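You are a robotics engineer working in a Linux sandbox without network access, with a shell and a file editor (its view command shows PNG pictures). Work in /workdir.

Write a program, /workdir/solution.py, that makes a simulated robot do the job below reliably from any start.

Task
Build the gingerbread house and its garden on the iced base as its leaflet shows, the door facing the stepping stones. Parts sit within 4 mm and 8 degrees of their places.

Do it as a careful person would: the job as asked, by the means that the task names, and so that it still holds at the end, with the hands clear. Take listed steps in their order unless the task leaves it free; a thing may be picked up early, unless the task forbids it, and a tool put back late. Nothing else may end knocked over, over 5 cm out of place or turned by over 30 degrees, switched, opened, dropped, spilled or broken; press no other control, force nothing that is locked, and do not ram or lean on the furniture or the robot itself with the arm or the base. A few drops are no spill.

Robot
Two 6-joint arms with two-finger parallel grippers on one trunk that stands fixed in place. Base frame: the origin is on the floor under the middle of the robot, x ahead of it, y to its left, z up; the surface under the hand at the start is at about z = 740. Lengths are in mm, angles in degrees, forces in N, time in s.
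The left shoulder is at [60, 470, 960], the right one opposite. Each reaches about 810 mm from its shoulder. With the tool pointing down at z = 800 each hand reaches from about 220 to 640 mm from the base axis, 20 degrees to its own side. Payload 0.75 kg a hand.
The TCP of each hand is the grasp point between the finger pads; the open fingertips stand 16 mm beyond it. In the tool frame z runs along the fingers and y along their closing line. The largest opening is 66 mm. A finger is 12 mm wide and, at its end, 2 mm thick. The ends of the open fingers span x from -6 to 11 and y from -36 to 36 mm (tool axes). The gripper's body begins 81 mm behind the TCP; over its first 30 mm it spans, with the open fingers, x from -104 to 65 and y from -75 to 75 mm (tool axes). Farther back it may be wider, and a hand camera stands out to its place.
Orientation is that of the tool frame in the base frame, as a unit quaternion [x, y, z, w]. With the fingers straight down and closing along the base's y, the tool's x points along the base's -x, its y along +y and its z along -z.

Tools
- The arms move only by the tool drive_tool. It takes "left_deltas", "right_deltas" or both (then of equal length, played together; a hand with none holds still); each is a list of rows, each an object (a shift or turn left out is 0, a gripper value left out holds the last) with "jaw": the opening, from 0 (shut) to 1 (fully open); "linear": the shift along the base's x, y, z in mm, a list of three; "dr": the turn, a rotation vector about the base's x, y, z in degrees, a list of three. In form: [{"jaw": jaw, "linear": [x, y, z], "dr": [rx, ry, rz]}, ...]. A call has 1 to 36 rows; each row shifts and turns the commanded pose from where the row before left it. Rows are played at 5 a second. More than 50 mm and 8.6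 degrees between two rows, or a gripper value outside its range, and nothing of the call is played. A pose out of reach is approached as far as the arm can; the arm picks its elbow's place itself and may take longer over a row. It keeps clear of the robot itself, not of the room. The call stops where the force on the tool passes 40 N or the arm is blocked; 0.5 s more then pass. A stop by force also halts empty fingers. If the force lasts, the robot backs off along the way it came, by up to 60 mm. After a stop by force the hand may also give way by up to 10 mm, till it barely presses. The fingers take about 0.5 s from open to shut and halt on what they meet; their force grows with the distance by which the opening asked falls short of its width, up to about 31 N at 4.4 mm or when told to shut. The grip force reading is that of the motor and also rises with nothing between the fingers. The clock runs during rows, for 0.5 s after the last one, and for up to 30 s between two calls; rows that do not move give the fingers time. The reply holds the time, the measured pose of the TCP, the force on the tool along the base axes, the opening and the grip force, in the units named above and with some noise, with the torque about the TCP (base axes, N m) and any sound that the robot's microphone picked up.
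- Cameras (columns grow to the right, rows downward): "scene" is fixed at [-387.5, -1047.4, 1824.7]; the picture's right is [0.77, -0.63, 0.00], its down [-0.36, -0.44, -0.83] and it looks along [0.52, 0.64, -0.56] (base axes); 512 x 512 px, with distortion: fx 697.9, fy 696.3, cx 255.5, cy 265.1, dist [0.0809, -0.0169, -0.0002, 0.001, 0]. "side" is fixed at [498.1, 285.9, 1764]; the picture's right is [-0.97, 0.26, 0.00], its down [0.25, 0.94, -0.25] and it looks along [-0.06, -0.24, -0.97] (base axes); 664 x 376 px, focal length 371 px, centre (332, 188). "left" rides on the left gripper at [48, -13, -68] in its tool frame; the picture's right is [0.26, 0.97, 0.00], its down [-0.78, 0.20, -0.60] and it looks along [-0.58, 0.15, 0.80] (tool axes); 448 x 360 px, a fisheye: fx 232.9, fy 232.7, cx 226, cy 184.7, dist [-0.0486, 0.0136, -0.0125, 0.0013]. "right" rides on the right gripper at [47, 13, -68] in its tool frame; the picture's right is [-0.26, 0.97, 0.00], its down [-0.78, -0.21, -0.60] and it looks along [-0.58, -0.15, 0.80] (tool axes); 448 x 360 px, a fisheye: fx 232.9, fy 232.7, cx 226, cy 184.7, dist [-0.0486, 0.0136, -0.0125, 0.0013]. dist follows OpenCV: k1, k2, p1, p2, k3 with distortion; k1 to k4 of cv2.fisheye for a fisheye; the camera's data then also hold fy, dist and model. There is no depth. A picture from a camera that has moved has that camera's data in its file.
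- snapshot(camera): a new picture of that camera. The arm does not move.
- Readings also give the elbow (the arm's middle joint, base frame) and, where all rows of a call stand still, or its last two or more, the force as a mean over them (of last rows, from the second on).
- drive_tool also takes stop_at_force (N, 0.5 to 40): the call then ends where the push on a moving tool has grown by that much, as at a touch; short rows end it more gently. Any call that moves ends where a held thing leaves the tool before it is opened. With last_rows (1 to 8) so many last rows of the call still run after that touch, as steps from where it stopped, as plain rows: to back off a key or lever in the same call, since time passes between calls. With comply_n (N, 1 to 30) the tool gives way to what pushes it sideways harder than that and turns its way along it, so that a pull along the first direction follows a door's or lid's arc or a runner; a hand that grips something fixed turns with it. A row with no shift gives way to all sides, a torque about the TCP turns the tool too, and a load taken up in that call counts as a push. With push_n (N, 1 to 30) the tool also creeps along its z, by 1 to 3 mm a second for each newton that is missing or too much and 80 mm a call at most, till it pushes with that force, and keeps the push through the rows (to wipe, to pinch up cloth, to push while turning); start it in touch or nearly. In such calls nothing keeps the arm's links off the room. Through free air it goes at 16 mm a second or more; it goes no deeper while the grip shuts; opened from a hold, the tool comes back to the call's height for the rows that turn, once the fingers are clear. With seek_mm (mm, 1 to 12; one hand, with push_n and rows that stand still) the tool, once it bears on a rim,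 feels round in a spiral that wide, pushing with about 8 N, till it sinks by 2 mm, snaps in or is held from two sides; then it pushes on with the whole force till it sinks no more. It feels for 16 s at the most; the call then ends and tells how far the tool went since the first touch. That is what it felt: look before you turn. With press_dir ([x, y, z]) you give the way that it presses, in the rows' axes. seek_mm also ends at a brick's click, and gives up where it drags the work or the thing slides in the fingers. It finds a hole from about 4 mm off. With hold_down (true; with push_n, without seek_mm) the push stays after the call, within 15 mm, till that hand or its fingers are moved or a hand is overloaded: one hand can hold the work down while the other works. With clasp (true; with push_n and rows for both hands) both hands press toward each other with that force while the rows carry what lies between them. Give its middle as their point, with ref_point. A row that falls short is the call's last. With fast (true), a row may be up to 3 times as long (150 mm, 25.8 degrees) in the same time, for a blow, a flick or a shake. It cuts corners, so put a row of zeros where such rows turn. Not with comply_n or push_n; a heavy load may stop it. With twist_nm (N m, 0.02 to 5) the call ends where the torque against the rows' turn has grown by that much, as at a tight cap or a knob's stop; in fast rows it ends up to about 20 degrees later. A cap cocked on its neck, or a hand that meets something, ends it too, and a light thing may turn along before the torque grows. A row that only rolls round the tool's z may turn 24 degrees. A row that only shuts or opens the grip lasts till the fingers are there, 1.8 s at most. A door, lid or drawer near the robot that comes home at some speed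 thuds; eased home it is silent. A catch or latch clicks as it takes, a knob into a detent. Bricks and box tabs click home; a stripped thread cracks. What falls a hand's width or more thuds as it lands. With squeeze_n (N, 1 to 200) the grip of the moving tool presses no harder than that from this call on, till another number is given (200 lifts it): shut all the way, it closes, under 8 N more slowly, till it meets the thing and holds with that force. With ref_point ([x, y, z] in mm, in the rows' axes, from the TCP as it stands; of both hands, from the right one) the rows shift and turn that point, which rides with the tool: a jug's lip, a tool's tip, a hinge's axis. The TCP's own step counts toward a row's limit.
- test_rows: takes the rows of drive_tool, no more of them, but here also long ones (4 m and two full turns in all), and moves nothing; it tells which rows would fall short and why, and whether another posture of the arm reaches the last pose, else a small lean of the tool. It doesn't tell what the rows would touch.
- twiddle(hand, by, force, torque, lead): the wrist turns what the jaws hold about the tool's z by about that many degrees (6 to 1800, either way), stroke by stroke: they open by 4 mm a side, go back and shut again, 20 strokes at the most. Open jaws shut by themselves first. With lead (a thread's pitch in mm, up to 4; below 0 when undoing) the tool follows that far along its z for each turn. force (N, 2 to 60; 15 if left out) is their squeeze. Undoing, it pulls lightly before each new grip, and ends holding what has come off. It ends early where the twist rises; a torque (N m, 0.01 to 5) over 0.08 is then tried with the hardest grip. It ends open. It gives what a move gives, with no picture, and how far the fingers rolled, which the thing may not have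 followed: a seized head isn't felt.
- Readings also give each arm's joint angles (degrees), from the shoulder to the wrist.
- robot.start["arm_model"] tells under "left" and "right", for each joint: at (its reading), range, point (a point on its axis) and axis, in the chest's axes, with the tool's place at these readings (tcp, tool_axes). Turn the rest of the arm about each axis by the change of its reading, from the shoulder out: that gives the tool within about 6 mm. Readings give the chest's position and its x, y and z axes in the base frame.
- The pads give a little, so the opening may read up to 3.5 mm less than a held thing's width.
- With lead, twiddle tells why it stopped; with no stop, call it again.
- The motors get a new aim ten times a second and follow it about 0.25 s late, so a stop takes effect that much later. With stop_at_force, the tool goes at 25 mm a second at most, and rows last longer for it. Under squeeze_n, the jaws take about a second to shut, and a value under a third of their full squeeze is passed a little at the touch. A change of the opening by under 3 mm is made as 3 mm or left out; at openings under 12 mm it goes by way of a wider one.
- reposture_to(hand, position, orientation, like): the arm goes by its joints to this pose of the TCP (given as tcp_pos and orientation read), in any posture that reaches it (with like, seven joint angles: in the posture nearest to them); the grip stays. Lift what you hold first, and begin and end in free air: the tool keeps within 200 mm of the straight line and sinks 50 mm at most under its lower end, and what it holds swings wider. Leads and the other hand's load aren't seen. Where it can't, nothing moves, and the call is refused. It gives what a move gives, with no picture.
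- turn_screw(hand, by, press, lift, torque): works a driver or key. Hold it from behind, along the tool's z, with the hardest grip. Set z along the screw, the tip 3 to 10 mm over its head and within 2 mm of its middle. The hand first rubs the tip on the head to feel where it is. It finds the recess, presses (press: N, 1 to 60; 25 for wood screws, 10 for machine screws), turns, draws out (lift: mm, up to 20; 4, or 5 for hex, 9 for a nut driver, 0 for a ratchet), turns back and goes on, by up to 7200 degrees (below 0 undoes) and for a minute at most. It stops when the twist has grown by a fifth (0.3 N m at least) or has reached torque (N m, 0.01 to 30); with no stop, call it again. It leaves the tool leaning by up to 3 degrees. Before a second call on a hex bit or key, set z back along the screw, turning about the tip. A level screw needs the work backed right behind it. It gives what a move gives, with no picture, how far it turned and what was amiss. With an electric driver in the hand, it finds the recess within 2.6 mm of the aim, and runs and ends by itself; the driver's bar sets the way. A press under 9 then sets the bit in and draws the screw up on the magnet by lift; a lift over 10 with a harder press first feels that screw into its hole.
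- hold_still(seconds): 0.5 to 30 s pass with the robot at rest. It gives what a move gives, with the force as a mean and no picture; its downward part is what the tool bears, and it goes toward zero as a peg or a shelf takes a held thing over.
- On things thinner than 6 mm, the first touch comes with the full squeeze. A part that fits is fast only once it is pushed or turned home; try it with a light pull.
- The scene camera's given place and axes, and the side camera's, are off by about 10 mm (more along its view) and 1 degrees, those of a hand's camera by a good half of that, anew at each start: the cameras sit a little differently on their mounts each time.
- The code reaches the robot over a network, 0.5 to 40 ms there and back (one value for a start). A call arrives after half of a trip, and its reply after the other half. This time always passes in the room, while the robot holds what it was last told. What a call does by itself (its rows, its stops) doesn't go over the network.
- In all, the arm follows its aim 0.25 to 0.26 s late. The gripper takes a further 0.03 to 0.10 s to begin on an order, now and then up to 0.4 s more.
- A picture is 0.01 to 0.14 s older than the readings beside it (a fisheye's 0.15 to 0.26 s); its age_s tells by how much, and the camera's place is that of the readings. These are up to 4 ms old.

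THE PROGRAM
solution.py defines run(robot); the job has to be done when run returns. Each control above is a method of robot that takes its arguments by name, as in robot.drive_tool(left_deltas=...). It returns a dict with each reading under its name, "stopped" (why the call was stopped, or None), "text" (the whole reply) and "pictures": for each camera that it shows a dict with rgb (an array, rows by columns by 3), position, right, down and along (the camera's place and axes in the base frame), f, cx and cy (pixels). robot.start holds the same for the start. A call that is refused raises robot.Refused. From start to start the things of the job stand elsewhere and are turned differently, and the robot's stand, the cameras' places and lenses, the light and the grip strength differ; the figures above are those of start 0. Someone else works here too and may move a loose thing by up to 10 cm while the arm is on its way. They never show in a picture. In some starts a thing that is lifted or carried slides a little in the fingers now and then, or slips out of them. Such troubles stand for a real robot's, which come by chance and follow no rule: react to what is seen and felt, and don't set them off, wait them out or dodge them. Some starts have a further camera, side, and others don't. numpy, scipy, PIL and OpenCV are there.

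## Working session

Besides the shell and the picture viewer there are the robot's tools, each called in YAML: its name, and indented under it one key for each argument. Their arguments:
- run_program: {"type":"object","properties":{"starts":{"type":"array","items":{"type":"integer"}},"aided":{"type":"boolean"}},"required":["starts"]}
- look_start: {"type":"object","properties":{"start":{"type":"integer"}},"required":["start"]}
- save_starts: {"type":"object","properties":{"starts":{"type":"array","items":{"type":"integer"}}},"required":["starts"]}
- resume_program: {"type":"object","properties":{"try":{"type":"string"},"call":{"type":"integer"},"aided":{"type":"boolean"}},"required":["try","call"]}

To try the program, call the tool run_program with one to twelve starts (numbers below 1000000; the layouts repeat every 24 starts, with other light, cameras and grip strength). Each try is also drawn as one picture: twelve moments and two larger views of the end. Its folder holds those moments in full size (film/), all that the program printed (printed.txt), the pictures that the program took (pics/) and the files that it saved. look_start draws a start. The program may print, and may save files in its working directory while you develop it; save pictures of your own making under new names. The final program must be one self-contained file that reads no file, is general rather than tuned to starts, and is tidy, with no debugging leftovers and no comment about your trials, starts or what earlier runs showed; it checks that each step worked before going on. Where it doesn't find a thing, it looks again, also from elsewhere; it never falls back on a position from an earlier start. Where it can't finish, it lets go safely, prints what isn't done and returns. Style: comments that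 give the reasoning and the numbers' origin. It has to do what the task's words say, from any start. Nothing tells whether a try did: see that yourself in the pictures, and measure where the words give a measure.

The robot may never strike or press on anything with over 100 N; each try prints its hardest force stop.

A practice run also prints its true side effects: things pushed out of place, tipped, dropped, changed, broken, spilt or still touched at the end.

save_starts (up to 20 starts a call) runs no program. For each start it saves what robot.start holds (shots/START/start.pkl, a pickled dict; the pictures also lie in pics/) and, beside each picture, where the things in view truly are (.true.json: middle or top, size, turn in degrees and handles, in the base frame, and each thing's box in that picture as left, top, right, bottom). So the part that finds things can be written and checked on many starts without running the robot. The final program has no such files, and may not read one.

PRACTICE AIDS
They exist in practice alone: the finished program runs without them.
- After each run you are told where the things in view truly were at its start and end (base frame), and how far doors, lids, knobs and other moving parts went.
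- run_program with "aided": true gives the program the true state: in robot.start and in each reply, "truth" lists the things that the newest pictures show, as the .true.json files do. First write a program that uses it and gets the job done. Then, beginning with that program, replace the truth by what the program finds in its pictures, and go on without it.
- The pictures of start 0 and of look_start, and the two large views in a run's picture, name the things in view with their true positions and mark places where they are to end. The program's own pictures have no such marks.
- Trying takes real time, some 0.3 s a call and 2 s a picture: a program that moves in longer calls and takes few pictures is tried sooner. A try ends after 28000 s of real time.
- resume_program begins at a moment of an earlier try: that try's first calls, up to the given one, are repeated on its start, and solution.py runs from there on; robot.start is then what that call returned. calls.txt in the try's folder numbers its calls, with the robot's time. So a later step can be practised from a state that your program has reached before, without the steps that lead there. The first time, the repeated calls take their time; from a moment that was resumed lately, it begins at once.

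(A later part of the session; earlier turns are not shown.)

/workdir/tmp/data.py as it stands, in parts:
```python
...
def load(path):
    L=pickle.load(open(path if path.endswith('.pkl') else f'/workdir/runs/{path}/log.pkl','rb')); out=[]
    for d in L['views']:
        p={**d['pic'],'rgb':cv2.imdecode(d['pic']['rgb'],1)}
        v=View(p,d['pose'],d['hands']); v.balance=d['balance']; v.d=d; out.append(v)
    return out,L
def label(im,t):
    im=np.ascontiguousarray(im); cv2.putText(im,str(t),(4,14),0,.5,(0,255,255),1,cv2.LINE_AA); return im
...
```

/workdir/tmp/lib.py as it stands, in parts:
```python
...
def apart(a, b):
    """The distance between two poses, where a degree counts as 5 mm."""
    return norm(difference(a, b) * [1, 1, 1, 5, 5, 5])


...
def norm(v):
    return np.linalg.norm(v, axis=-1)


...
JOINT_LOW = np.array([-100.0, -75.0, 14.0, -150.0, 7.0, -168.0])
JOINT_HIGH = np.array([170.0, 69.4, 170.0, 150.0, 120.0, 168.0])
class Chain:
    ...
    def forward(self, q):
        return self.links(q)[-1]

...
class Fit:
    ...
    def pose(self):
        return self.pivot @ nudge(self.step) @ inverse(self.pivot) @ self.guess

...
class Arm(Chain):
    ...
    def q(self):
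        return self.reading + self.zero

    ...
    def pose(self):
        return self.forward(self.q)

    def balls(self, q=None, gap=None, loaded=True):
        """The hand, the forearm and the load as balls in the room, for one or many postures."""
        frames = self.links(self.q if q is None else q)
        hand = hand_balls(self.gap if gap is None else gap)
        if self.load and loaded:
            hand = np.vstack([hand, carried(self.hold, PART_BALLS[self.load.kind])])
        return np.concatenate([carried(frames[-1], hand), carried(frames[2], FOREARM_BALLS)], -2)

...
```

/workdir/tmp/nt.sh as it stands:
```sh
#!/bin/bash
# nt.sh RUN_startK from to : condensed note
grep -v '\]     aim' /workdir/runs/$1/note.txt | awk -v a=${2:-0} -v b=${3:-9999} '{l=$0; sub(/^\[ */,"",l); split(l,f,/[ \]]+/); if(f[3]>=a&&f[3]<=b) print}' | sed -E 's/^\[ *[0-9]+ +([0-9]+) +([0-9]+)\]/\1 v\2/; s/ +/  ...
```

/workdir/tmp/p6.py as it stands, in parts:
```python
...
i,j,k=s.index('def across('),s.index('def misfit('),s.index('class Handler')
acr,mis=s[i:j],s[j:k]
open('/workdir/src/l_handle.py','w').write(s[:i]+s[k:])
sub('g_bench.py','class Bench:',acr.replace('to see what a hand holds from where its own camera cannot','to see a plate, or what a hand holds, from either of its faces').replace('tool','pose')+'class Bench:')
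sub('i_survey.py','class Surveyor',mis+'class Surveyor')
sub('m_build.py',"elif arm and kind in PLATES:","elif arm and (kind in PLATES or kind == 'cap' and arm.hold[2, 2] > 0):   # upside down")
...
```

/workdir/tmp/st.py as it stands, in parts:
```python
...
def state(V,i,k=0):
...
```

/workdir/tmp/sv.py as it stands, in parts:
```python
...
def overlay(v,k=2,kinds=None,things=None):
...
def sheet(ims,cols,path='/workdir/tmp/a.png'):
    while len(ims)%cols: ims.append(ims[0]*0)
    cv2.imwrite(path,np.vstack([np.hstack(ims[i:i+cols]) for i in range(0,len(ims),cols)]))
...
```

run_program:
  starts: [112,115,116,117,118,120,121,123]
  aided: true

```text
start 112: the program ran to its end; ended at 906 s after 611 calls; force stops 0; side effects: none; picture: runs/033_start112/film.png
truly, at the start (base frame, mm): iced base middle [632.0, -109.0, 749.0], turned -96.0 degrees; side wall middle [566.0, 185.0, 775.0], turned -86.0 degrees; footed tree half middle [482.0, 224.0, 779.0], turned -86.0 degrees; pointed tree half middle [487.0, 135.0, 782.0], turned -86.0 degrees; side wall middle [607.0, 187.0, 775.0], turned -86.0 degrees; footed tree half middle [528.0, 137.0, 779.0], turned -86.0 degrees; pointed tree half middle [523.0, 227.0, 782.0], turned -86.0 degrees; door gable middle [689.0, 192.0, 791.0], turned -86.0 degrees; window gable middle [648.0, 190.0, 791.0], turned -86.0 degrees; chocolate fence middle [439.0, 243.0, 764.0], turned -86.0 degrees; chocolate fence middle [444.0, 177.0, 764.0], turned -86.0 degrees; chocolate fence middle [448.0, 111.0, 764.0], turned -86.0 degrees; lollipop middle [308.0, -168.0, 747.0], turned -97.0 degrees; roof panel middle [610.0, -433.0, 755.0], turned 89.0 degrees; lollipop middle [425.0, -163.0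, 747.0], turned 28.0 degrees; roof panel middle [770.0, -415.0, 755.0], turned 165.0 degrees
truly, at the end (base frame, mm): iced base middle [339.0, -88.0, 749.0], turned -98.0 degrees; side wall middle [570.0, 184.0, 775.0], turned -86.0 degrees; footed tree half middle [476.0, 222.0, 779.0], turned -86.0 degrees; pointed tree half middle [482.0, 132.0, 782.0], turned -86.0 degrees; side wall middle [603.0, 186.0, 775.0], turned -86.0 degrees; footed tree half middle [533.0, 136.0, 779.0], turned -86.0 degrees; pointed tree half middle [517.0, 225.0, 782.0], turned -86.0 degrees; door gable middle [682.0, 192.0, 791.0], turned -86.0 degrees; window gable middle [641.0, 189.0, 790.0], turned -86.0 degrees; chocolate fence middle [439.0, 241.0, 764.0], turned -86.0 degrees; chocolate fence middle [441.0, 175.0, 765.0], turned -86.0 degrees; chocolate fence middle [448.0, 109.0, 764.0], turned -86.0 degrees; lollipop middle [287.0, -85.0, 776.0], turned -176.0 degrees; roof panel middle [610.0, -433.0, 755.0], turned 89.0 degrees; lollipop middle [299.0, 1.0, 776.0], turned 143.0 degrees; roof panel middle [770.0, -415.0, 755.0], turned 165.0 degrees
Looking again: the lollipop has shifted in the hand.
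The house and its garden are built.

start 115: the program ran to its end; ended at 645 s after 418 calls; force stops 0; side effects: none; picture: runs/033_start115/film.png
truly, at the start (base frame, mm): iced base middle [536.0, -48.0, 749.0], turned -90.0 degrees; side wall middle [497.0, 226.0, 775.0], turned -88.0 degrees; footed tree half middle [413.0, 269.0, 779.0], turned -88.0 degrees; pointed tree half middle [416.0, 179.0, 782.0], turned -88.0 degrees; side wall middle [538.0, 227.0, 775.0], turned -88.0 degrees; footed tree half middle [457.0, 180.0, 779.0], turned -88.0 degrees; pointed tree half middle [454.0, 270.0, 782.0], turned -88.0 degrees; door gable middle [620.0, 230.0, 791.0], turned -88.0 degrees; window gable middle [579.0, 228.0, 791.0], turned -88.0 degrees; chocolate fence middle [372.0, 289.0, 764.0], turned -88.0 degrees; chocolate fence middle [374.0, 223.0, 764.0], turned -88.0 degrees; chocolate fence middle [375.0, 157.0, 764.0], turned -88.0 degrees; lollipop middle [339.0, -2.0, 747.0], turned 7.0 degrees; roof panel middle [217.0, -300.0, 755.0], turned 176.0 degrees; lollipop middle [392.0, -105.0, 747.0], turned -109.0 degrees; roof panel middle [764.0, -339.0, 755.0], turned -47.0 degrees
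truly, at the end (base frame, mm): iced base middle [340.0, -28.0, 749.0], turned -94.0 degrees; side wall middle [497.0, 226.0, 775.0], turned -88.0 degrees; footed tree half middle [413.0, 269.0, 779.0], turned -88.0 degrees; pointed tree half middle [416.0, 179.0, 782.0], turned -88.0 degrees; side wall middle [538.0, 227.0, 775.0], turned -88.0 degrees; footed tree half middle [457.0, 180.0, 779.0], turned -88.0 degrees; pointed tree half middle [454.0, 270.0, 782.0], turned -88.0 degrees; door gable middle [620.0, 230.0, 791.0], turned -88.0 degrees; window gable middle [579.0, 228.0, 791.0], turned -88.0 degrees; chocolate fence middle [372.0, 289.0, 764.0], turned -88.0 degrees; chocolate fence middle [374.0, 223.0, 764.0], turned -88.0 degrees; chocolate fence middle [375.0, 157.0, 764.0], turned -88.0 degrees; lollipop middle [337.0, -243.0, 747.0], turned -111.0 degrees; roof panel middle [217.0, -300.0, 755.0], turned 176.0 degrees; lollipop middle [558.0, -366.0, 747.0], turned -56.0 degrees; roof panel middle [764.0, -339.0, 755.0], turned -47.0 degrees
Looking again: the lollipop has shifted in the hand.
Looking again: the lollipop has shifted in the hand.
Looking again: the lollipop has shifted in the hand.
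Looking again: the stem is no longer where it was.

start 116: the program ran to its end; ended at 585 s after 396 calls; force stops 0; side effects: none; picture: runs/033_start116/film.png
truly, at the start (base frame, mm): iced base middle [538.0, -41.0, 749.0], turned -3.0 degrees; side wall middle [509.0, 231.0, 775.0], turned -87.0 degrees; footed tree half middle [424.0, 272.0, 779.0], turned -87.0 degrees; pointed tree half middle [429.0, 182.0, 782.0], turned -87.0 degrees; side wall middle [550.0, 233.0, 775.0], turned -87.0 degrees; footed tree half middle [470.0, 184.0, 779.0], turned -87.0 degrees; pointed tree half middle [465.0, 274.0, 782.0], turned -87.0 degrees; door gable middle [631.0, 238.0, 791.0], turned -87.0 degrees; window gable middle [591.0, 236.0, 791.0], turned -87.0 degrees; chocolate fence middle [382.0, 290.0, 764.0], turned -87.0 degrees; chocolate fence middle [386.0, 225.0, 764.0], turned -87.0 degrees; chocolate fence middle [389.0, 159.0, 764.0], turned -87.0 degrees; lollipop middle [445.0, -438.0, 747.0], turned -68.0 degrees; roof panel middle [528.0, -313.0, 755.0], turned -9.0 degrees; lollipop middle [482.0, -183.0, 747.0], turned 65.0 degrees; roof panel middle [638.0, -279.0, 755.0], turned -7.0 degrees
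truly, at the end (base frame, mm): iced base middle [361.0, -2.0, 749.0], turned -4.0 degrees; side wall middle [509.0, 231.0, 775.0], turned -87.0 degrees; footed tree half middle [424.0, 272.0, 779.0], turned -87.0 degrees; pointed tree half middle [429.0, 182.0, 782.0], turned -87.0 degrees; side wall middle [550.0, 233.0, 775.0], turned -87.0 degrees; footed tree half middle [470.0, 184.0, 779.0], turned -87.0 degrees; pointed tree half middle [465.0, 274.0, 782.0], turned -87.0 degrees; door gable middle [631.0, 238.0, 791.0], turned -87.0 degrees; window gable middle [591.0, 236.0, 791.0], turned -87.0 degrees; chocolate fence middle [382.0, 290.0, 764.0], turned -87.0 degrees; chocolate fence middle [386.0, 225.0, 764.0], turned -87.0 degrees; chocolate fence middle [389.0, 159.0, 764.0], turned -87.0 degrees; lollipop middle [275.0, -49.0, 776.0], turned -126.0 degrees; roof panel middle [528.0, -313.0, 755.0], turned -9.0 degrees; lollipop middle [359.0, -53.0, 776.0], turned 131.0 degrees; roof panel middle [638.0, -279.0, 755.0], turned -7.0 degrees
The house and its garden are built.

start 117: the program ran to its end; ended at 855 s after 595 calls; force stops 0; side effects: none; picture: runs/033_start117/film.png
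truly, at the start (base frame, mm): iced base middle [538.0, 41.0, 749.0], turned -88.0 degrees; side wall middle [524.0, 330.0, 775.0], turned -101.0 degrees; footed tree half middle [452.0, 390.0, 779.0], turned -101.0 degrees; pointed tree half middle [435.0, 302.0, 782.0], turned -101.0 degrees; side wall middle [564.0, 322.0, 775.0], turned -101.0 degrees; footed tree half middle [475.0, 294.0, 779.0], turned -101.0 degrees; pointed tree half middle [493.0, 382.0, 782.0], turned -101.0 degrees; door gable middle [645.0, 306.0, 791.0], turned -101.0 degrees; window gable middle [605.0, 314.0, 791.0], turned -101.0 degrees; chocolate fence middle [416.0, 418.0, 764.0], turned -101.0 degrees; chocolate fence middle [403.0, 354.0, 764.0], turned -101.0 degrees; chocolate fence middle [391.0, 289.0, 764.0], turned -101.0 degrees; lollipop middle [592.0, -307.0, 747.0], turned -123.0 degrees; roof panel middle [586.0, -182.0, 755.0], turned -1.0 degrees; lollipop middle [385.0, -70.0, 747.0], turned -176.0 degrees; roof panel middle [711.0, -262.0, 755.0], turned -153.0 degrees
truly, at the end (base frame, mm): iced base middle [334.0, 77.0, 749.0], turned -91.0 degrees; side wall middle [526.0, 325.0, 775.0], turned -101.0 degrees; footed tree half middle [445.0, 386.0, 779.0], turned -101.0 degrees; pointed tree half middle [427.0, 298.0, 782.0], turned -101.0 degrees; side wall middle [558.0, 319.0, 775.0], turned -101.0 degrees; footed tree half middle [468.0, 290.0, 779.0], turned -101.0 degrees; pointed tree half middle [495.0, 376.0, 782.0], turned -101.0 degrees; door gable middle [636.0, 303.0, 791.0], turned -101.0 degrees; window gable middle [595.0, 311.0, 790.0], turned -101.0 degrees; chocolate fence middle [414.0, 414.0, 764.0], turned -101.0 degrees; chocolate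 fence middle [401.0, 349.0, 764.0], turned -101.0 degrees; chocolate fence middle [386.0, 285.0, 765.0], turned -101.0 degrees; lollipop middle [282.0, 162.0, 776.0], turned 163.0 degrees; roof panel middle [586.0, -182.0, 755.0], turned -1.0 degrees; lollipop middle [280.0, 77.0, 776.0], turned -152.0 degrees; roof panel middle [711.0, -262.0, 755.0], turned -153.0 degrees
Looking again: the lollipop was missed.
The house and its garden are built.

start 118: the program ran to its end; ended at 649 s after 459 calls; force stops 0; side effects: none; picture: runs/033_start118/film.png
truly, at the start (base frame, mm): iced base middle [539.0, 89.0, 749.0], turned -86.0 degrees; side wall middle [510.0, 388.0, 775.0], turned -84.0 degrees; footed tree half middle [424.0, 423.0, 779.0], turned -84.0 degrees; pointed tree half middle [434.0, 334.0, 782.0], turned -84.0 degrees; side wall middle [551.0, 392.0, 775.0], turned -84.0 degrees; footed tree half middle [474.0, 339.0, 779.0], turned -84.0 degrees; pointed tree half middle [464.0, 428.0, 782.0], turned -84.0 degrees; door gable middle [632.0, 402.0, 791.0], turned -84.0 degrees; window gable middle [592.0, 397.0, 791.0], turned -84.0 degrees; chocolate fence middle [380.0, 440.0, 764.0], turned -84.0 degrees; chocolate fence middle [388.0, 374.0, 764.0], turned -84.0 degrees; chocolate fence middle [395.0, 308.0, 764.0], turned -84.0 degrees; lollipop middle [351.0, 58.0, 747.0], turned 127.0 degrees; roof panel middle [569.0, -147.0, 755.0], turned 8.0 degrees; lollipop middle [344.0, -17.0, 747.0], turned -28.0 degrees; roof panel middle [749.0, -218.0, 755.0], turned 23.0 degrees
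truly, at the end (base frame, mm): iced base middle [343.0, 87.0, 749.0], turned -90.0 degrees; side wall middle [510.0, 388.0, 775.0], turned -84.0 degrees; footed tree half middle [424.0, 423.0, 779.0], turned -84.0 degrees; pointed tree half middle [434.0, 334.0, 782.0], turned -84.0 degrees; side wall middle [551.0, 392.0, 775.0], turned -84.0 degrees; footed tree half middle [474.0, 339.0, 779.0], turned -84.0 degrees; pointed tree half middle [464.0, 428.0, 782.0], turned -84.0 degrees; door gable middle [632.0, 402.0, 791.0], turned -84.0 degrees; window gable middle [592.0, 397.0, 791.0], turned -84.0 degrees; chocolate fence middle [380.0, 440.0, 764.0], turned -84.0 degrees; chocolate fence middle [388.0, 374.0, 764.0], turned -84.0 degrees; chocolate fence middle [395.0, 308.0, 764.0], turned -84.0 degrees; lollipop middle [293.0, 171.0, 776.0], turned -59.0 degrees; roof panel middle [569.0, -147.0, 755.0], turned 8.0 degrees; lollipop middle [294.0, 84.0, 776.0], turned -180.0 degrees; roof panel middle [749.0, -218.0, 755.0], turned 23.0 degrees
The house and its garden are built.

start 120: the program ran to its end; ended at 820 s after 535 calls; force stops 0; side effects: none; picture: runs/033_start120/film.png
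truly, at the start (base frame, mm): iced base middle [505.0, 56.0, 749.0], turned 179.0 degrees; side wall middle [463.0, 319.0, 775.0], turned -86.0 degrees; footed tree half middle [378.0, 357.0, 779.0], turned -86.0 degrees; pointed tree half middle [385.0, 268.0, 782.0], turned -86.0 degrees; side wall middle [504.0, 322.0, 775.0], turned -86.0 degrees; footed tree half middle [426.0, 271.0, 779.0], turned -86.0 degrees; pointed tree half middle [419.0, 361.0, 782.0], turned -86.0 degrees; door gable middle [586.0, 329.0, 791.0], turned -86.0 degrees; window gable middle [545.0, 325.0, 791.0], turned -86.0 degrees; chocolate fence middle [336.0, 375.0, 764.0], turned -86.0 degrees; chocolate fence middle [341.0, 309.0, 764.0], turned -86.0 degrees; chocolate fence middle [346.0, 244.0, 764.0], turned -86.0 degrees; lollipop middle [394.0, -201.0, 776.0], turned -178.0 degrees; roof panel middle [557.0, -132.0, 755.0], turned -6.0 degrees; lollipop middle [552.0, -277.0, 747.0], turned 61.0 degrees; roof panel middle [700.0, -283.0, 755.0], turned -146.0 degrees
truly, at the end (base frame, mm): iced base middle [365.0, 52.0, 749.0], turned -178.0 degrees; side wall middle [463.0, 319.0, 775.0], turned -86.0 degrees; footed tree half middle [378.0, 357.0, 779.0], turned -86.0 degrees; pointed tree half middle [385.0, 268.0, 782.0], turned -86.0 degrees; side wall middle [504.0, 322.0, 775.0], turned -86.0 degrees; footed tree half middle [426.0, 271.0, 779.0], turned -86.0 degrees; pointed tree half middle [419.0, 361.0, 782.0], turned -86.0 degrees; door gable middle [586.0, 329.0, 791.0], turned -86.0 degrees; window gable middle [545.0, 325.0, 791.0], turned -86.0 degrees; chocolate fence middle [336.0, 375.0, 764.0], turned -86.0 degrees; chocolate fence middle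 [341.0, 309.0, 764.0], turned -86.0 degrees; chocolate fence middle [346.0, 244.0, 764.0], turned -86.0 degrees; lollipop middle [447.0, 106.0, 776.0], turned -79.0 degrees; roof panel middle [557.0, -132.0, 755.0], turned -6.0 degrees; lollipop middle [359.0, 105.0, 776.0], turned 137.0 degrees; roof panel middle [700.0, -283.0, 755.0], turned -146.0 degrees
Looking again: the lollipop is no longer where it was.
The house and its garden are built.

start 121: the program ran to its end; ended at 868 s after 590 calls; force stops 0; side effects: none; picture: runs/033_start121/film.png
truly, at the start (base frame, mm): iced base middle [556.0, 67.0, 749.0], turned 174.0 degrees; side wall middle [495.0, 310.0, 775.0], turned -91.0 degrees; footed tree half middle [413.0, 356.0, 779.0], turned -91.0 degrees; pointed tree half middle [412.0, 266.0, 782.0], turned -91.0 degrees; side wall middle [536.0, 310.0, 775.0], turned -91.0 degrees; footed tree half middle [453.0, 265.0, 779.0], turned -91.0 degrees; pointed tree half middle [454.0, 355.0, 782.0], turned -91.0 degrees; door gable middle [618.0, 309.0, 791.0], turned -91.0 degrees; window gable middle [577.0, 309.0, 791.0], turned -91.0 degrees; chocolate fence middle [372.0, 377.0, 764.0], turned -91.0 degrees; chocolate fence middle [372.0, 311.0, 764.0], turned -91.0 degrees; chocolate fence middle [371.0, 245.0, 764.0], turned -91.0 degrees; lollipop middle [375.0, -121.0, 747.0], turned 175.0 degrees; roof panel middle [223.0, -213.0, 755.0], turned -25.0 degrees; lollipop middle [308.0, -15.0, 747.0], turned 91.0 degrees; roof panel middle [768.0, -276.0, 755.0], turned -113.0 degrees
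truly, at the end (base frame, mm): iced base middle [362.0, 67.0, 749.0], turned 178.0 degrees; side wall middle [495.0, 310.0, 775.0], turned -91.0 degrees; footed tree half middle [413.0, 356.0, 779.0], turned -91.0 degrees; pointed tree half middle [412.0, 266.0, 782.0], turned -91.0 degrees; side wall middle [536.0, 310.0, 775.0], turned -91.0 degrees; footed tree half middle [453.0, 265.0, 779.0], turned -91.0 degrees; pointed tree half middle [454.0, 355.0, 782.0], turned -91.0 degrees; door gable middle [618.0, 309.0, 791.0], turned -91.0 degrees; window gable middle [577.0, 309.0, 791.0], turned -91.0 degrees; chocolate fence middle [372.0, 377.0, 764.0], turned -91.0 degrees; chocolate fence middle [372.0, 311.0, 764.0], turned -91.0 degrees; chocolate fence middle [371.0, 245.0, 764.0], turned -91.0 degrees; lollipop middle [447.0, 117.0, 776.0], turned -4.0 degrees; roof panel middle [223.0, -213.0, 755.0], turned -25.0 degrees; lollipop middle [362.0, 117.0, 776.0], turned 148.0 degrees; roof panel middle [768.0, -276.0, 755.0], turned -113.0 degrees
Looking again: the stem is no longer where it was.
The house and its garden are built.

start 123: the program ran to its end; ended at 587 s after 417 calls; force stops 0; side effects: none; picture: runs/033_start123/film.png
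truly, at the start (base frame, mm): iced base middle [449.0, 77.0, 749.0], turned 180.0 degrees; side wall middle [467.0, 318.0, 775.0], turned -89.0 degrees; footed tree half middle [384.0, 361.0, 779.0], turned -89.0 degrees; pointed tree half middle [386.0, 271.0, 782.0], turned -89.0 degrees; side wall middle [508.0, 319.0, 775.0], turned -89.0 degrees; footed tree half middle [427.0, 272.0, 779.0], turned -89.0 degrees; pointed tree half middle [425.0, 362.0, 782.0], turned -89.0 degrees; door gable middle [590.0, 321.0, 791.0], turned -89.0 degrees; window gable middle [549.0, 320.0, 791.0], turned -89.0 degrees; chocolate fence middle [342.0, 381.0, 764.0], turned -89.0 degrees; chocolate fence middle [344.0, 315.0, 764.0], turned -89.0 degrees; chocolate fence middle [345.0, 249.0, 764.0], turned -89.0 degrees; lollipop middle [361.0, -136.0, 747.0], turned 164.0 degrees; roof panel middle [554.0, -166.0, 755.0], turned 14.0 degrees; lollipop middle [281.0, -287.0, 747.0], turned 37.0 degrees; roof panel middle [731.0, -183.0, 755.0], turned -8.0 degrees
truly, at the end (base frame, mm): iced base middle [348.0, 57.0, 749.0], turned -178.0 degrees; side wall middle [467.0, 318.0, 775.0], turned -89.0 degrees; footed tree half middle [384.0, 361.0, 779.0], turned -89.0 degrees; pointed tree half middle [386.0, 271.0, 782.0], turned -89.0 degrees; side wall middle [508.0, 319.0, 775.0], turned -89.0 degrees; footed tree half middle [427.0, 272.0, 779.0], turned -89.0 degrees; pointed tree half middle [425.0, 362.0, 782.0], turned -89.0 degrees; door gable middle [590.0, 321.0, 791.0], turned -89.0 degrees; window gable middle [549.0, 320.0, 791.0], turned -89.0 degrees; chocolate fence middle [342.0, 381.0, 764.0], turned -89.0 degrees; chocolate fence middle [344.0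, 315.0, 764.0], turned -89.0 degrees; chocolate fence middle [345.0, 249.0, 764.0], turned -89.0 degrees; lollipop middle [344.0, 111.0, 776.0], turned -13.0 degrees; roof panel middle [554.0, -166.0, 755.0], turned 14.0 degrees; lollipop middle [429.0, 111.0, 776.0], turned 153.0 degrees; roof panel middle [731.0, -183.0, 755.0], turned -8.0 degrees
The house and its garden are built.
```

```bash
cd /workdir; for s in 112 115 116 117 118 120 121 123; do echo "== $s $(tail -1 runs/033_start$s/note.txt) lowers: $(grep -c 'lower lollipop' runs/033_start$s/note.txt)"; done; tmp/nt.sh 033_start115 | grep -v "confirm\|sight_base" | cut -c1-150; tmp/nt.sh 033_start112 | grep -v "confirm\|sight_base" | grep -B6 -A2 TROUBLE
```

```text
== 112 [ 925  906 125] end; waited 739 cpu 94 calls 611 rss 431 lowers: 2
== 115 [ 667  645  84] end; waited 496 cpu 82 calls 418 rss 433 lowers: 0
== 116 [ 627  585  92] end; waited 466 cpu 72 calls 396 rss 431 lowers: 2
== 117 [ 875  855 128] end; waited 678 cpu 106 calls 595 rss 438 lowers: 3
== 118 [ 673  649 104] end; waited 505 cpu 81 calls 459 rss 431 lowers: 2
== 120 [ 882  820 125] end; waited 626 cpu 153 calls 535 rss 589 lowers: 2
== 121 [ 865  868 130] end; waited 681 cpu 98 calls 590 rss 431 lowers: 2
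== 123 [ 643  587 100] end; waited 486 cpu 73 calls 417 rss 431 lowers: 2
198 v29 prepare missing [] ['base [537 -47 748]', 'leaflet [834 -2 875]', 'rack [496 226 746]', 'block [455 -306 749]', 'roof [764 -339 757]', 'roof [
204 v30 inspect lollipop [393 -105 747]m0.97 n78 [-0.1 0.5 0 -1.1 -1.5 0.6]
215 v31 pregrasp m0.95 n80 [0.4 0.4 0 -1.1 0.8 0.3]
225 v31 closed 20.9/23 force 4.8 [-0.2 0.6 1.7 -0.1 -0.1 0.2]
228 v32 gauge v1 try0 m0.87 n29 [-0 1.2 -1 0 -0 0] sc [0.53] turn 3 
228 v32 pick True lollipop [393 -106 768] right tilt 3 gap 20.9 slack 28
241 v33 gauge v1 try0 m0.93 n30 [-0.1 -0.7 0.3 -0 -0 0] sc [0.43] turn 1 
250 v33 put_down [543 -376 751]
257 v34 inspect lollipop [341 -0 748]m1.00 n77 [1.7 1.9 0 1.4 2 -0.3]
264 v35 pregrasp m0.98 n73 [-3.2 0.2 0 1.3 0.2 0.5]
274 v35 closed 20.9/23 force 6.9 [-1.6 0.1 -0.1 -0 -0.3 0]
277 v36 gauge v1 try0 m0.97 n32 [0.9 0.9 1.6 0 0 0] sc [0.49] turn 80 
277 v36 pick True lollipop [356 -15 758] right tilt 17 gap 20.9 slack 29
285 v37 gauge v1 try0 m0.96 n24 [-1 0.3 -0.7 0 0 0] sc [0.4] turn 17 
285 v37 put_down TROUBLE the lollipop has shifted in the hand [('put_down', 2272)]
325 v45 follow base [537 -47 748]m0.90 n1368 [0.2 -0.3 0.1 -0 0 0.1]
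325 v45 follow rack [496 226 746]m0.76 n929 [0.4 1.4 -0.6 -0 0 -0.1]
325 v45 follow block [455 -306 749]m0.68 n289 [2 -1.2 0 0 -0 0.5]
325 v45 review done
325 v45 take_stock missing []
331 v46 gauge v1 try0 m0.68 n19 [-0.1 -0.6 0.7 0 -0 -0] sc [0.44] turn 94 
331 v46 put_down TROUBLE the lollipop has shifted in the hand [('put_down', 2272)]
377 v54 follow base [537 -47 748]m0.96 n1169 [0.5 0 -0.1 -0 -0 0.1]
377 v54 follow rack [496 226 746]m0.78 n1019 [0.7 0.1 -0.4 0 0 0.1]
377 v54 follow block [455 -306 749]m0.60 n585 [1.5 -1 0 -0 0 0.4]
377 v54 review done
377 v54 take_stock missing []
384 v55 gauge v1 try0 m0.92 n26 [0.2 -1.3 0.3 -0 0 -0] sc [0.57] turn 70 
384 v55 put_down TROUBLE the lollipop has shifted in the hand [('put_down', 2272)]
440 v64 follow base [537 -47 748]m0.94 n1333 [0.2 0.1 -0 -0 -0 0.1]
440 v64 follow rack [496 226 746]m0.81 n1197 [0.7 0.8 -0.6 -0 0 0.1]
440 v64 follow block [455 -306 749]m0.55 n819 [1.4 -1.3 -0 -0 0 0.3]
440 v64 review done
440 v64 take_stock missing []
446 v65 gauge v1 UNSEEN try0 m0.61 n28 [1 -1.2 0.6 -0 0 0] sc [0.11] turn 19 
455 v65 put_down [315 -91 751]
466 v67 inspect lollipop [336 -84 746]m0.63 n157 [0.1 0.1 -1.2 2.1 1.8 -0.3]
473 v68 pregrasp m0.87 n72 [-1.4 1.2 0 0.4 -0.9 -0.7]
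482 v68 closed 20.9/23 force 5.2 [-0.1 0.2 -0.2 -0 0 -0.2]
485 v69 gauge v1 try0 m0.76 n25 [-1.6 0.9 2.8 -0 -0 -0] sc [0.26] turn 10 
485 v69 pick True lollipop [336 -87 765] right tilt 19 gap 20.9 slack 36
490 v70 gauge v1 try0 m0.56 n25 [-0.1 -0.3 0.3 -0 -0 0] sc [0.17] turn 2 
499 v70 put_down [318 -231 751]
506 v71 inspect stem [345 -185 762]m0.37 n68 [-0.4 2.2 -0.8 -2.8 1.1 -0.4]
516 v72 pregrasp m0.73 n80 [-1.8 4.2 -0.9 -0.1 0.5 0.1]
526 v72 closed 17.5/18 force 5.3 [-0.3 -0.3 0 -0 0.1 0.2]
528 v73 gauge v1 try0 m0.83 n69 [-0.7 1.5 1.2 1.1 0.8 -1.4] 
528 v73 pick True stem [345 -180 783] right tilt 49 gap 17.5 slack 28
538 v74 gauge v1 try0 m0.81 n68 [0.4 1.5 -0.3 1.4 -4.9 -1.6] 
547 v74 put_down [560 -316 740]
573 v75 drag base [315 -25 748] [-220 20 -0]
632 v81 find_holder base [340 -27 748] -94
644 v83 inspect TROUBLE the stem is no longer where it was [('inspect', 2541)]
644 v83 Traceback (most recent call last):
 ~~~~~~^^
 ~~~~~~~~~^^
 ~^^^^^^^^^^^^
 ^^^^^^^^^^^^^^^^^^^^^^^^^^
TimeoutError: time

645 v84 end; waited 496 cpu 82 calls 418 rss 433
233 v33 inspect lollipop [419 -163 748]m1.00 n80 [-0.2 0.2 0 0.7 2.5 -0.8]
238 v34 pregrasp m0.98 n92 [0.3 -0.5 0 1.3 -1.3 0.6]
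248 v34 closed 21.2/23 force 4.3 [-0.2 0.3 -0.4 -0 0 0]
251 v35 gauge v1 try0 m0.93 n30 [0 0.1 0.8 -0 -0 0] sc [0.51] turn 84 
251 v35 pick True lollipop [424 -186 755] right tilt 2 gap 21.2 slack 34
265 v36 gauge v1 try0 m0.86 n22 [-0.4 -0.9 1.1 -0 -0 -0] sc [0.37] turn 59 
265 v36 put_down TROUBLE the lollipop has shifted in the hand [('put_down', 2272)]
317 v45 follow base [627 -110 749]m0.97 n927 [0.6 0 0.5 0 0 -0]
317 v45 follow rack [422 182 747]m0.84 n1095 [0.4 0.8 0.2 -0 -0 0.3]
```

```bash
cd /workdir/tmp; cat > q2.py <<'EOF'
from sv import *
ims=[]
for r,i in (('033_start115',35),('033_start115',36),('033_start112',34),('033_start112',35),('033_start115',45),('033_start115',54)):
    V,L=load(r); ims.append(label(overlay(V[i],1),'%s %d'%(r,i)))
sheet(ims,3)
EOF
python3 q2.py; for s in 117 120 121 115; do ./nt.sh 033_start$s | grep -v "confirm\|sight_base" | grep -B4 -A1 "TROUBLE" | grep -v follow| tail -7; done
```

```text
489 v70 verify SEATED lollipop [284 163 775]m0.77 n141 [-3.2 -1.7 0.2 3.1 -3.7 -0.8]
496 v71 inspect lollipop [235 -116 746]m1.00 n83 [0.6 0.9 0 3.2 2.8 -0.5]
504 v72 pregrasp m1.00 n80 [-0.3 -0.1 0 -1.3 -2 0.1]
512 v72 closed 48.7/23 force 0.1 [-1.1 2.6 -53.9 -0.7 -0.1 -0.1]
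512 v72 pick TROUBLE the lollipop was missed [('pick', 2201), ('close_on', 2168)]
382 v48 lower stem right tilt 32 slack 23
390 v50 gauge v2 try0 m0.76 n107 [0.2 0.1 -0.1 1.8 -2.6 -1.1] AT [0 -0.2 9.5 -1.6 -1.5 -0.3]
394 v52 gauge v2 try0 m0.83 n100 [0.1 -0.1 -0.4 1.4 0.2 -0.8] AT [0.2 0.5 0.2 0.5 -0.3 -0.1]
400 v54 verify SEATED stem [317 95 765]m0.75 n118 [-0.3 -0.3 0.4 -0.5 -0.4 0.3]
414 v56 inspect TROUBLE the lollipop is no longer where it was [('inspect', 2541)]
364 v45 drag base [355 72 749] [-200 0 -0]
416 v51 find_holder base [359 70 749] 179
426 v53 inspect stem [315 -51 751]m0.53 n134 [-0.1 -0.1 -0.1 -0.3 0.3 -0.7]
439 v54 pick False stem [315 -51 751] left tilt 19 gap 44.2 slack 28
446 v56 inspect TROUBLE the stem is no longer where it was [('inspect', 2541)]
--
538 v74 gauge v1 try0 m0.81 n68 [0.4 1.5 -0.3 1.4 -4.9 -1.6] 
547 v74 put_down [560 -316 740]
573 v75 drag base [315 -25 748] [-220 20 -0]
632 v81 find_holder base [340 -27 748] -94
644 v83 inspect TROUBLE the stem is no longer where it was [('inspect', 2541)]
644 v83 Traceback (most recent call last):
```

View /workdir/tmp/a.png

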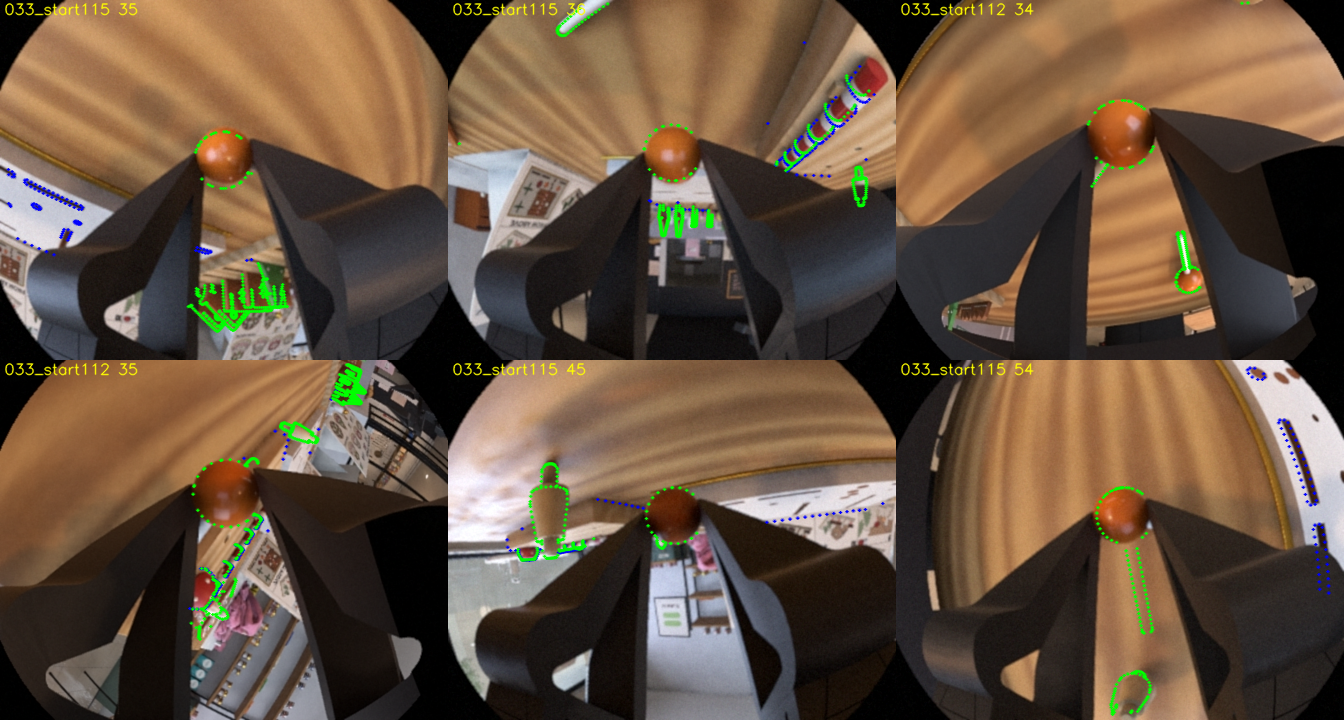

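```bash
cd /workdir/tmp; cat > q2.py <<'EOF'
from sv import *
ims=[]
for r,i in (('033_start117',71),('033_start120',54),('033_start120',55),('033_start115',73),('033_start115',81),('033_start115',82)):
    V,L=load(r); ims.append(label(overlay(V[i],1),'%s %d'%(r,i)))
sheet(ims,3)
V,L=load('033_start117'); c=V[71].d['call']; print(c, V[71].d['arm'])
for m in L['moves']:
    pass
EOF
python3 q2.py; ./nt.sh 033_start120 | grep  "lolli" | grep -v gauge | head; grep -n "STOP\|REFUSED" ../runs/033_start*/note.txt | head; head -c 600 ../runs/033_start117/calls.txt; ls ../runs/033_start117
```

```text
335 right
170 v26 confirm lollipop [545 -282 747] 0.77 True m0.87 n74 [0.1 0.6 0 -0.2 -1 -0.6] 1
198 v28 confirm lollipop [389 -224 765] 0.28 False m0.38 n174 [0.1 -0.1 0 -18.9 4.5 -3.3] 2
210 v30 confirm lollipop [375 -224 764] 0.31 False m0.20 n171 [0 -0 0 -2.7 -1.7 1.4] 2
227 v32 confirm lollipop [390 -202 776] 0.74 True m0.62 n100 [-0 -0 0 -1 6.7 -0.3] 2
414 v56 inspect TROUBLE the lollipop is no longer where it was [('inspect', 2541)]
506 v72 confirm lollipop [832 -230 749] 0.0 False m0.00 n175 [1.6 -0.3 0 -1.3 -9.7 1.6] 2
531 v74 confirm lollipop [391 -193 769] 0.32 False m0.20 n170 [-0 -0 0 15.6 9.7 -1] 2
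555 v78 confirm lollipop [397 -194 771] 0.26 False m0.46 n164 [-0 0 -0 -0.4 0.9 2.2] 2
572 v80 confirm lollipop [388 -203 774] 0.66 True m0.80 n107 [1.3 1.6 0.6 -0 0.1 0] 2
584 v82 inspect lollipop [386 -201 776]m0.40 n129 [-0.1 0.1 -0.1 -0.2 2 -0.6]
1 7.6 s reposture_to
2 10.1 s drive_tool
3 10.9 s reposture_to
4 13.4 s drive_tool
5 14.1 s reposture_to
6 17.3 s drive_tool
7 18.0 s drive_tool
8 18.0 s snapshot
9 19.6 s reposture_to
10 27.3 s drive_tool
11 28.6 s drive_tool
12 29.4 s drive_tool
13 29.4 s snapshot
14 30.9 s reposture_to
15 34.0 s drive_tool
16 34.8 s drive_tool
17 34.8 s snapshot
18 35.7 s reposture_to
19 38.2 s drive_tool
20 38.9 s drive_tool
21 38.9 s snapshot
22 39.8 s reposture_to
23 43.0 s drive_tool
24 43.7 s drive_tool
25 43.7 s snapshot
26 44.6 s reposture_to
27 51.5 s drive_tool
28 52.2 s drive_tool
29 52.2 s snapshcalls.txt
film
film.png
log.pkl
note.txt
pics
printed.txt
solution.py
```

View /workdir/tmp/a.png

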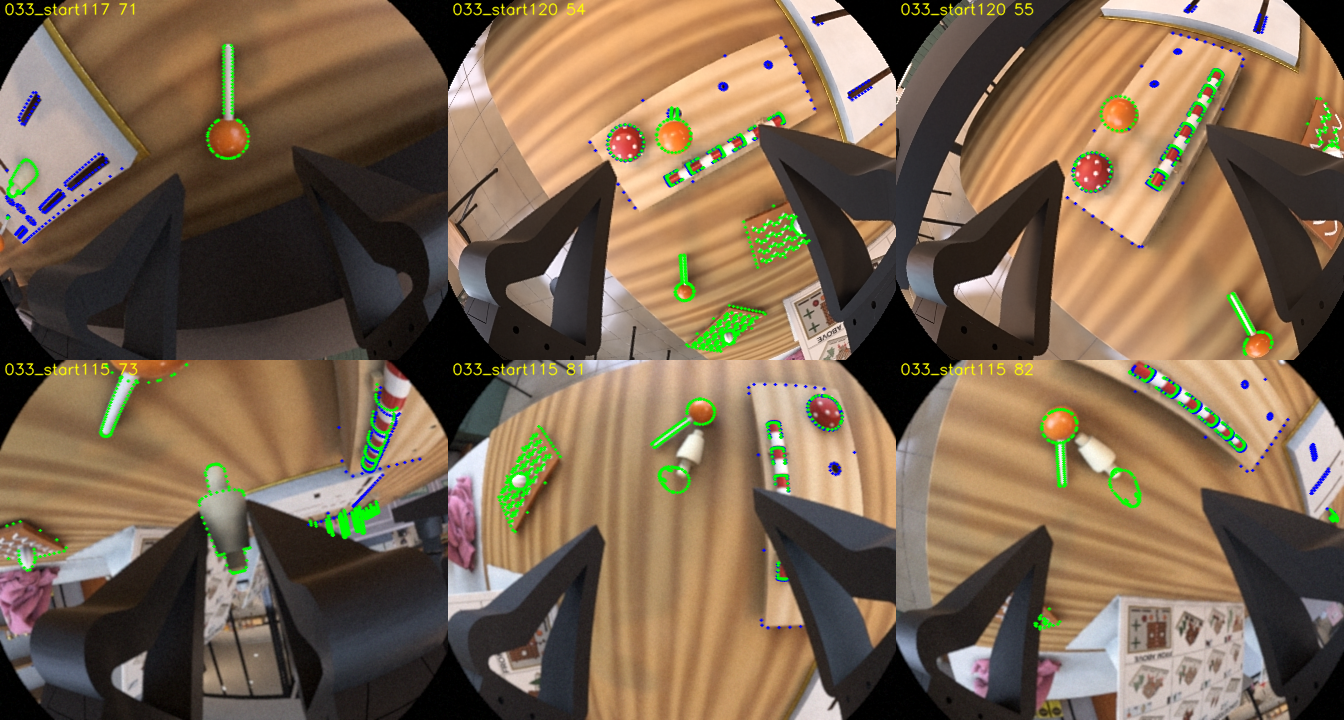

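```bash
cd /workdir/tmp; cat > q3.py <<'EOF'
from st import *
V,L=load('033_start117'); b=state(V,71,117); arm=b.arms[1]
print(arm.q.round(1),arm.pose.round(2),JOINT_LOW,JOINT_HIGH)
B=arm.balls(); print(B[np.argsort(B[:,0]-B[:,3])[:5]].round())
for i,m in enumerate(L['moves']):
    if m[0]=='right' and norm(m[3]-arm.q)<8: print(i,m[2].round(1),(m[3]-m[2]).round(1),m[6],arm.forward(m[3])[:3,3].round(1))
EOF
python3 q3.py; ./nt.sh 033_start117 72 110| grep -v "follow\|sight_b" | head -20
```

```text
[  64.2   23.4  111.2    5.8   44.3 -104.5] [[   0.96   -0.27   -0.05  217.71]
 [  -0.26   -0.96    0.05 -111.15]
 [  -0.07   -0.03   -1.    802.  ]
 [   0.      0.      0.      1.  ]] [-100.  -75.   14. -150.    7. -168.] [170.   69.4 170.  150.  120.  168. ]
[[ 136. -314. 1212.   38.]
 [ 147. -290. 1185.   38.]
 [ 145. -102.  923.   26.]
 [ 159. -266. 1159.   38.]
 [ 149.  -90.  923.   26.]]
101 [  64.3   23.1  110.9    5.9   44.4 -104.4] [-0.1  0.3  0.3  0.  -0.1 -0.1] 22 [ 217.7 -111.3  801.9]
102 [  65.9   24.1  110.7    2.6   43.9 -100.6] [ 0.   0.1 -0.  -0.1 -0.1  0.1] 3 [ 215.8 -107.5  798. ]
103 [  65.9   25.6  110.9    2.6   42.2 -100.7] [ 0.1 -0.8  0.3 -0.2  0.8  0.2] 5 [ 213.9 -109.4  792. ]
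104 [  66.    27.1  111.     2.7   40.5 -100.7] [ 0.1 -2.3  0.2 -0.2  2.5  0.2] 5 [ 213.9 -109.3  792. ]
105 [  66.    27.1  111.     2.7   40.5 -100.7] [ 0.1 -2.3  0.2 -0.2  2.5  0.2] 1 [ 213.8 -109.3  792. ]
106 [  66.    27.1  111.     2.7   40.5 -100.7] [ 0.1 -2.3  0.2 -0.2  2.4  0.2] 1 [ 213.8 -109.3  791.9]
107 [  66.    27.1  111.     2.7   40.5 -100.7] [ 0.1 -2.3  0.2 -0.2  2.4  0.2] 1 [ 213.8 -109.3  791.9]
108 [  65.8   23.2  110.6    2.5   44.8 -100.6] [ 0.1 -1.6 -0.2 -0.1  2.5  0.2] 5 [ 214.2 -110.2  816.7]
504 v72 pregrasp m1.00 n80 [-0.3 -0.1 0 -1.3 -2 0.1]
512 v72 closed 48.7/23 force 0.1 [-1.1 2.6 -53.9 -0.7 -0.1 -0.1]
512 v72 pick TROUBLE the lollipop was missed [('pick', 2201), ('close_on', 2168)]
589 v86 verify SEATED lollipop [284 163 775]m0.51 n242 [-3.4 -1.6 0.1 2.2 -1.5 0.1]
589 v86 verify SEATED stem [286 35 765]m0.73 n246 [0.2 0 0.1 -0.3 -0.4 -0.1]
589 v86 review done
597 v87 confirm lollipop [236 -117 747] 0.85 True m1.00 n84 [-0.3 0.6 0.1 0.9 0.1 1.2] 1
597 v87 take_stock missing []
602 v88 inspect lollipop [235 -117 746]m1.00 n85 [-0.1 -0.3 0 -0.3 1.9 -0.2]
613 v89 pregrasp m1.00 n79 [-0.2 -0.2 0 -0.9 -1.1 0.4]
623 v89 closed 20.4/23 force 5.4 [0.1 0.4 -0.3 -0.1 0.2 0.1]
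626 v90 gauge v1 try0 m0.85 n24 [-0.5 0 1 -0 -0 -0] sc [0.59] turn 2 
626 v90 pick True lollipop [235 -117 769] right tilt 2 gap 20.4 slack 37
642 v91 gauge v1 try0 m0.91 n22 [-0.9 -0.3 0.7 0 0 -0] sc [0.55] turn 0 
651 v91 put_down [345 -160 751]
656 v92 inspect lollipop [335 -141 747]m0.97 n74 [-0.3 1.8 -0 -0.1 -2.1 0.1]
660 v93 pregrasp m1.00 n91 [-0 -0.2 0 0.9 1.5 0.1]
670 v93 closed 20.7/23 force 5.3 [0.6 -0.5 -0.8 0.1 -0 -0.1]
673 v94 gauge v1 try0 m0.96 n28 [-1.1 -0 3.1 -0 0 0] sc [0.55] turn 0 
673 v94 pick True lollipop [333 -141 768] right tilt 35 gap 20.7 slack 37
```

```bash
cd /workdir/tmp; grep -n "^BODY" -A8 ../src/*.py; cat > q4.py <<'EOF'
from st import *
import glob
V,L=load('033_start117'); b=state(V,71,117); A={a.name:a for a in b.arms}
out=[]
for d in sorted(glob.glob('../runs/02[5-9]*')+glob.glob('../runs/03*')):
    try: L=pickle.load(open(d+'/log.pkl','rb'))
    except Exception: continue
    for i,m in enumerate(L['moves']):
        arm=A[m[0]]; B=arm.balls(m[3],30,False); x,y,z,r=B.T
        g=np.hypot(np.maximum(x-170,0),np.maximum(z-835,0))-r; k=g.argmin()
        p=(np.hypot(x-20,y)-60-r).min()
        if g[k]<50 or p<45: out.append((g[k],p,apart(arm.forward(m[2]),arm.forward(m[3])),d[8:],i,k,B[k].round()))
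out.sort(key=lambda o:o[0])
last=None;n=0
for o in out:
    if (o[3],o[4]//20)!=last: print('%.0f post %.0f err %.0f'%o[:3],*o[3:]); n+=1
    last=(o[3],o[4]//20)
    if n>32: break
print()
for o in sorted(out,key=lambda o:o[1])[:10]: print('%.0f post %.0f err %.0f'%o[:3],*o[3:])
EOF
python3 q4.py
```

```text
../src/c_shapes.py:161:BODY = np.array([(0, y, -97, 21) for y in span(-57, 57, 19)]                     # rail
../src/c_shapes.py-162-                + [(0, 0, z, 34) for z in (-125, -160, -195)]                    # motor, wrist
../src/c_shapes.py-163-                + [(-45, 0, -122, 20), (-80, -6, -116, 26), (-80, 6, -116, 26)]  # housing
../src/c_shapes.py-164-                + [(50, y, -73, 14) for y in (-13, 13)] + [(35, 0, -95, 16)])    # camera
../src/c_shapes.py-165-
../src/c_shapes.py-166-
../src/c_shapes.py-167-HAND_BALLS = np.vstack([FINGER, FINGER * [1, -1, 1, 1], BODY])
../src/c_shapes.py-168-OPEN = 66.0   # the largest opening
../src/c_shapes.py-169-
-1 post 58 err 474 025_start6 146 52 [  57. -171.  835.    1.]
2 post 86 err 379 025_start6 94 115 [172. -80. 863.  26.]
3 post 86 err 415 025_start6 77 115 [171. -81. 864.  26.]
3 post 143 err 562 025_start6 138 52 [ 164. -250.  840.    1.]
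3 post 86 err 790 025_start6 71 115 [171. -82. 864.  26.]
4 post 143 err 238 025_start6 134 52 [ 165. -249.  840.    1.]
4 post 86 err 476 025_start6 66 115 [171. -83. 865.  26.]
4 post 124 err 41 025_start4 86 110 [185. 123. 855.  21.]
4 post 143 err 466 025_start6 133 52 [ 165. -249.  840.    1.]
6 post 208 err 884 025_start9 493 117 [187. 368. 845.  14.]
6 post 172 err 279 025_start6 216 52 [ 162. -297.  842.    1.]
7 post 216 err 3 025_start0 155 55 [ 178. -244.  782.    1.]
8 post 26 err 498 025_start6 140 55 [  88. -124.  844.    1.]
9 post 31 err 563 025_start6 139 55 [  90. -126.  845.    1.]
9 post 218 err 1 025_start0 154 55 [ 180. -244.  758.    1.]
9 post 45 err 0 028_start106 457 117 [193.   8. 839.  14.]
10 post 218 err 2 025_start0 153 55 [ 181. -245.  758.    1.]
10 post 38 err 3 028_start106 648 116 [142.  16. 871.  26.]
10 post 106 err 3 032_start122 174 128 [ 192. -109.  878.   38.]
11 post 211 err 841 025_start6 228 52 [ 178. -331.  844.    1.]
11 post 38 err 2 028_start106 649 116 [143.  17. 872.  26.]
11 post 88 err 5 027_start10 142 116 [ 164. -113.  872.   26.]
11 post 256 err 703 025_start6 203 0 [ 182. -392.  838.    1.]
12 post 38 err 3 028_start106 647 116 [143.  19. 873.  26.]
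12 post 86 err 0 025_start5 52 115 [ 167. -110.  873.   26.]
13 post 85 err 2 025_start0 348 104 [ 202. -129.  845.   21.]
13 post 95 err 5 025_start0 424 115 [201.   2. 857.  26.]
13 post 256 err 242 025_start6 183 0 [ 184. -392.  838.    1.]
13 post 85 err 2 025_start0 347 104 [ 203. -129.  845.   21.]
13 post 256 err 439 025_start6 182 0 [ 184. -391.  838.    1.]
13 post 45 err 1 028_start106 455 117 [193.   7. 850.  14.]
14 post 34 err 1 032_start121 111 44 [194. -31. 818.  11.]
14 post 77 err 2 032_start122 176 112 [ 183. -112.  881.   34.]

166 post -92 err 783 025_start9 566 118 [ 122.  -56. 1015.   14.]
268 post -67 err 588 025_start6 219 110 [  69.   58. 1124.   21.]
253 post -58 err 570 025_start6 220 110 [  97.   67. 1109.   21.]
253 post -57 err 568 025_start6 221 110 [  98.   68. 1109.   21.]
253 post -56 err 566 025_start6 222 110 [ 100.   69. 1109.   21.]
250 post -55 err 562 025_start6 223 110 [ 100.   71. 1106.   21.]
119 post -42 err 609 025_start9 565 128 [ 63.  36. 992.  38.]
154 post -33 err 622 025_start9 564 117 [ 199.   11. 1001.   14.]
215 post -21 err 499 025_start6 224 118 [  79.   43. 1064.   14.]
356 post -18 err 499 025_start6 225 120 [   4.  336. 1229.   38.]
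```

```bash
cd /workdir/tmp; cat > q3.py <<'EOF'
from st import *
V,L=load('033_start117'); b=state(V,71,117); l,r=b.arms
M=L['moves']; ql=[m for m in M[:104] if m[0]=='left'][-1][3]
print(l.forward(ql)[:3,3])
for i in (101,102,103,104):
    a,c=r.balls(M[i][3],49),l.balls(ql,66); D=norm(a[:,None,:3]-c[:,:3])-a[:,None,3]-c[:,3]; k=np.unravel_index(D.argmin(),D.shape); print(i,D.min(),k,a[k[0]].round(),c[k[1]].round())
EOF
python3 q3.py
```

```text
[260.13 229.67 832.3 ]
101 248.05041882327117 (np.int64(104), np.int64(55)) [238. -61. 901.  21.] [273. 203. 856.   1.]
102 242.81439824066143 (np.int64(104), np.int64(55)) [233. -56. 897.  21.] [273. 203. 856.   1.]
103 243.61336326232936 (np.int64(104), np.int64(55)) [231. -57. 890.  21.] [273. 203. 856.   1.]
104 243.56305942295984 (np.int64(104), np.int64(55)) [231. -57. 890.  21.] [273. 203. 856.   1.]
```

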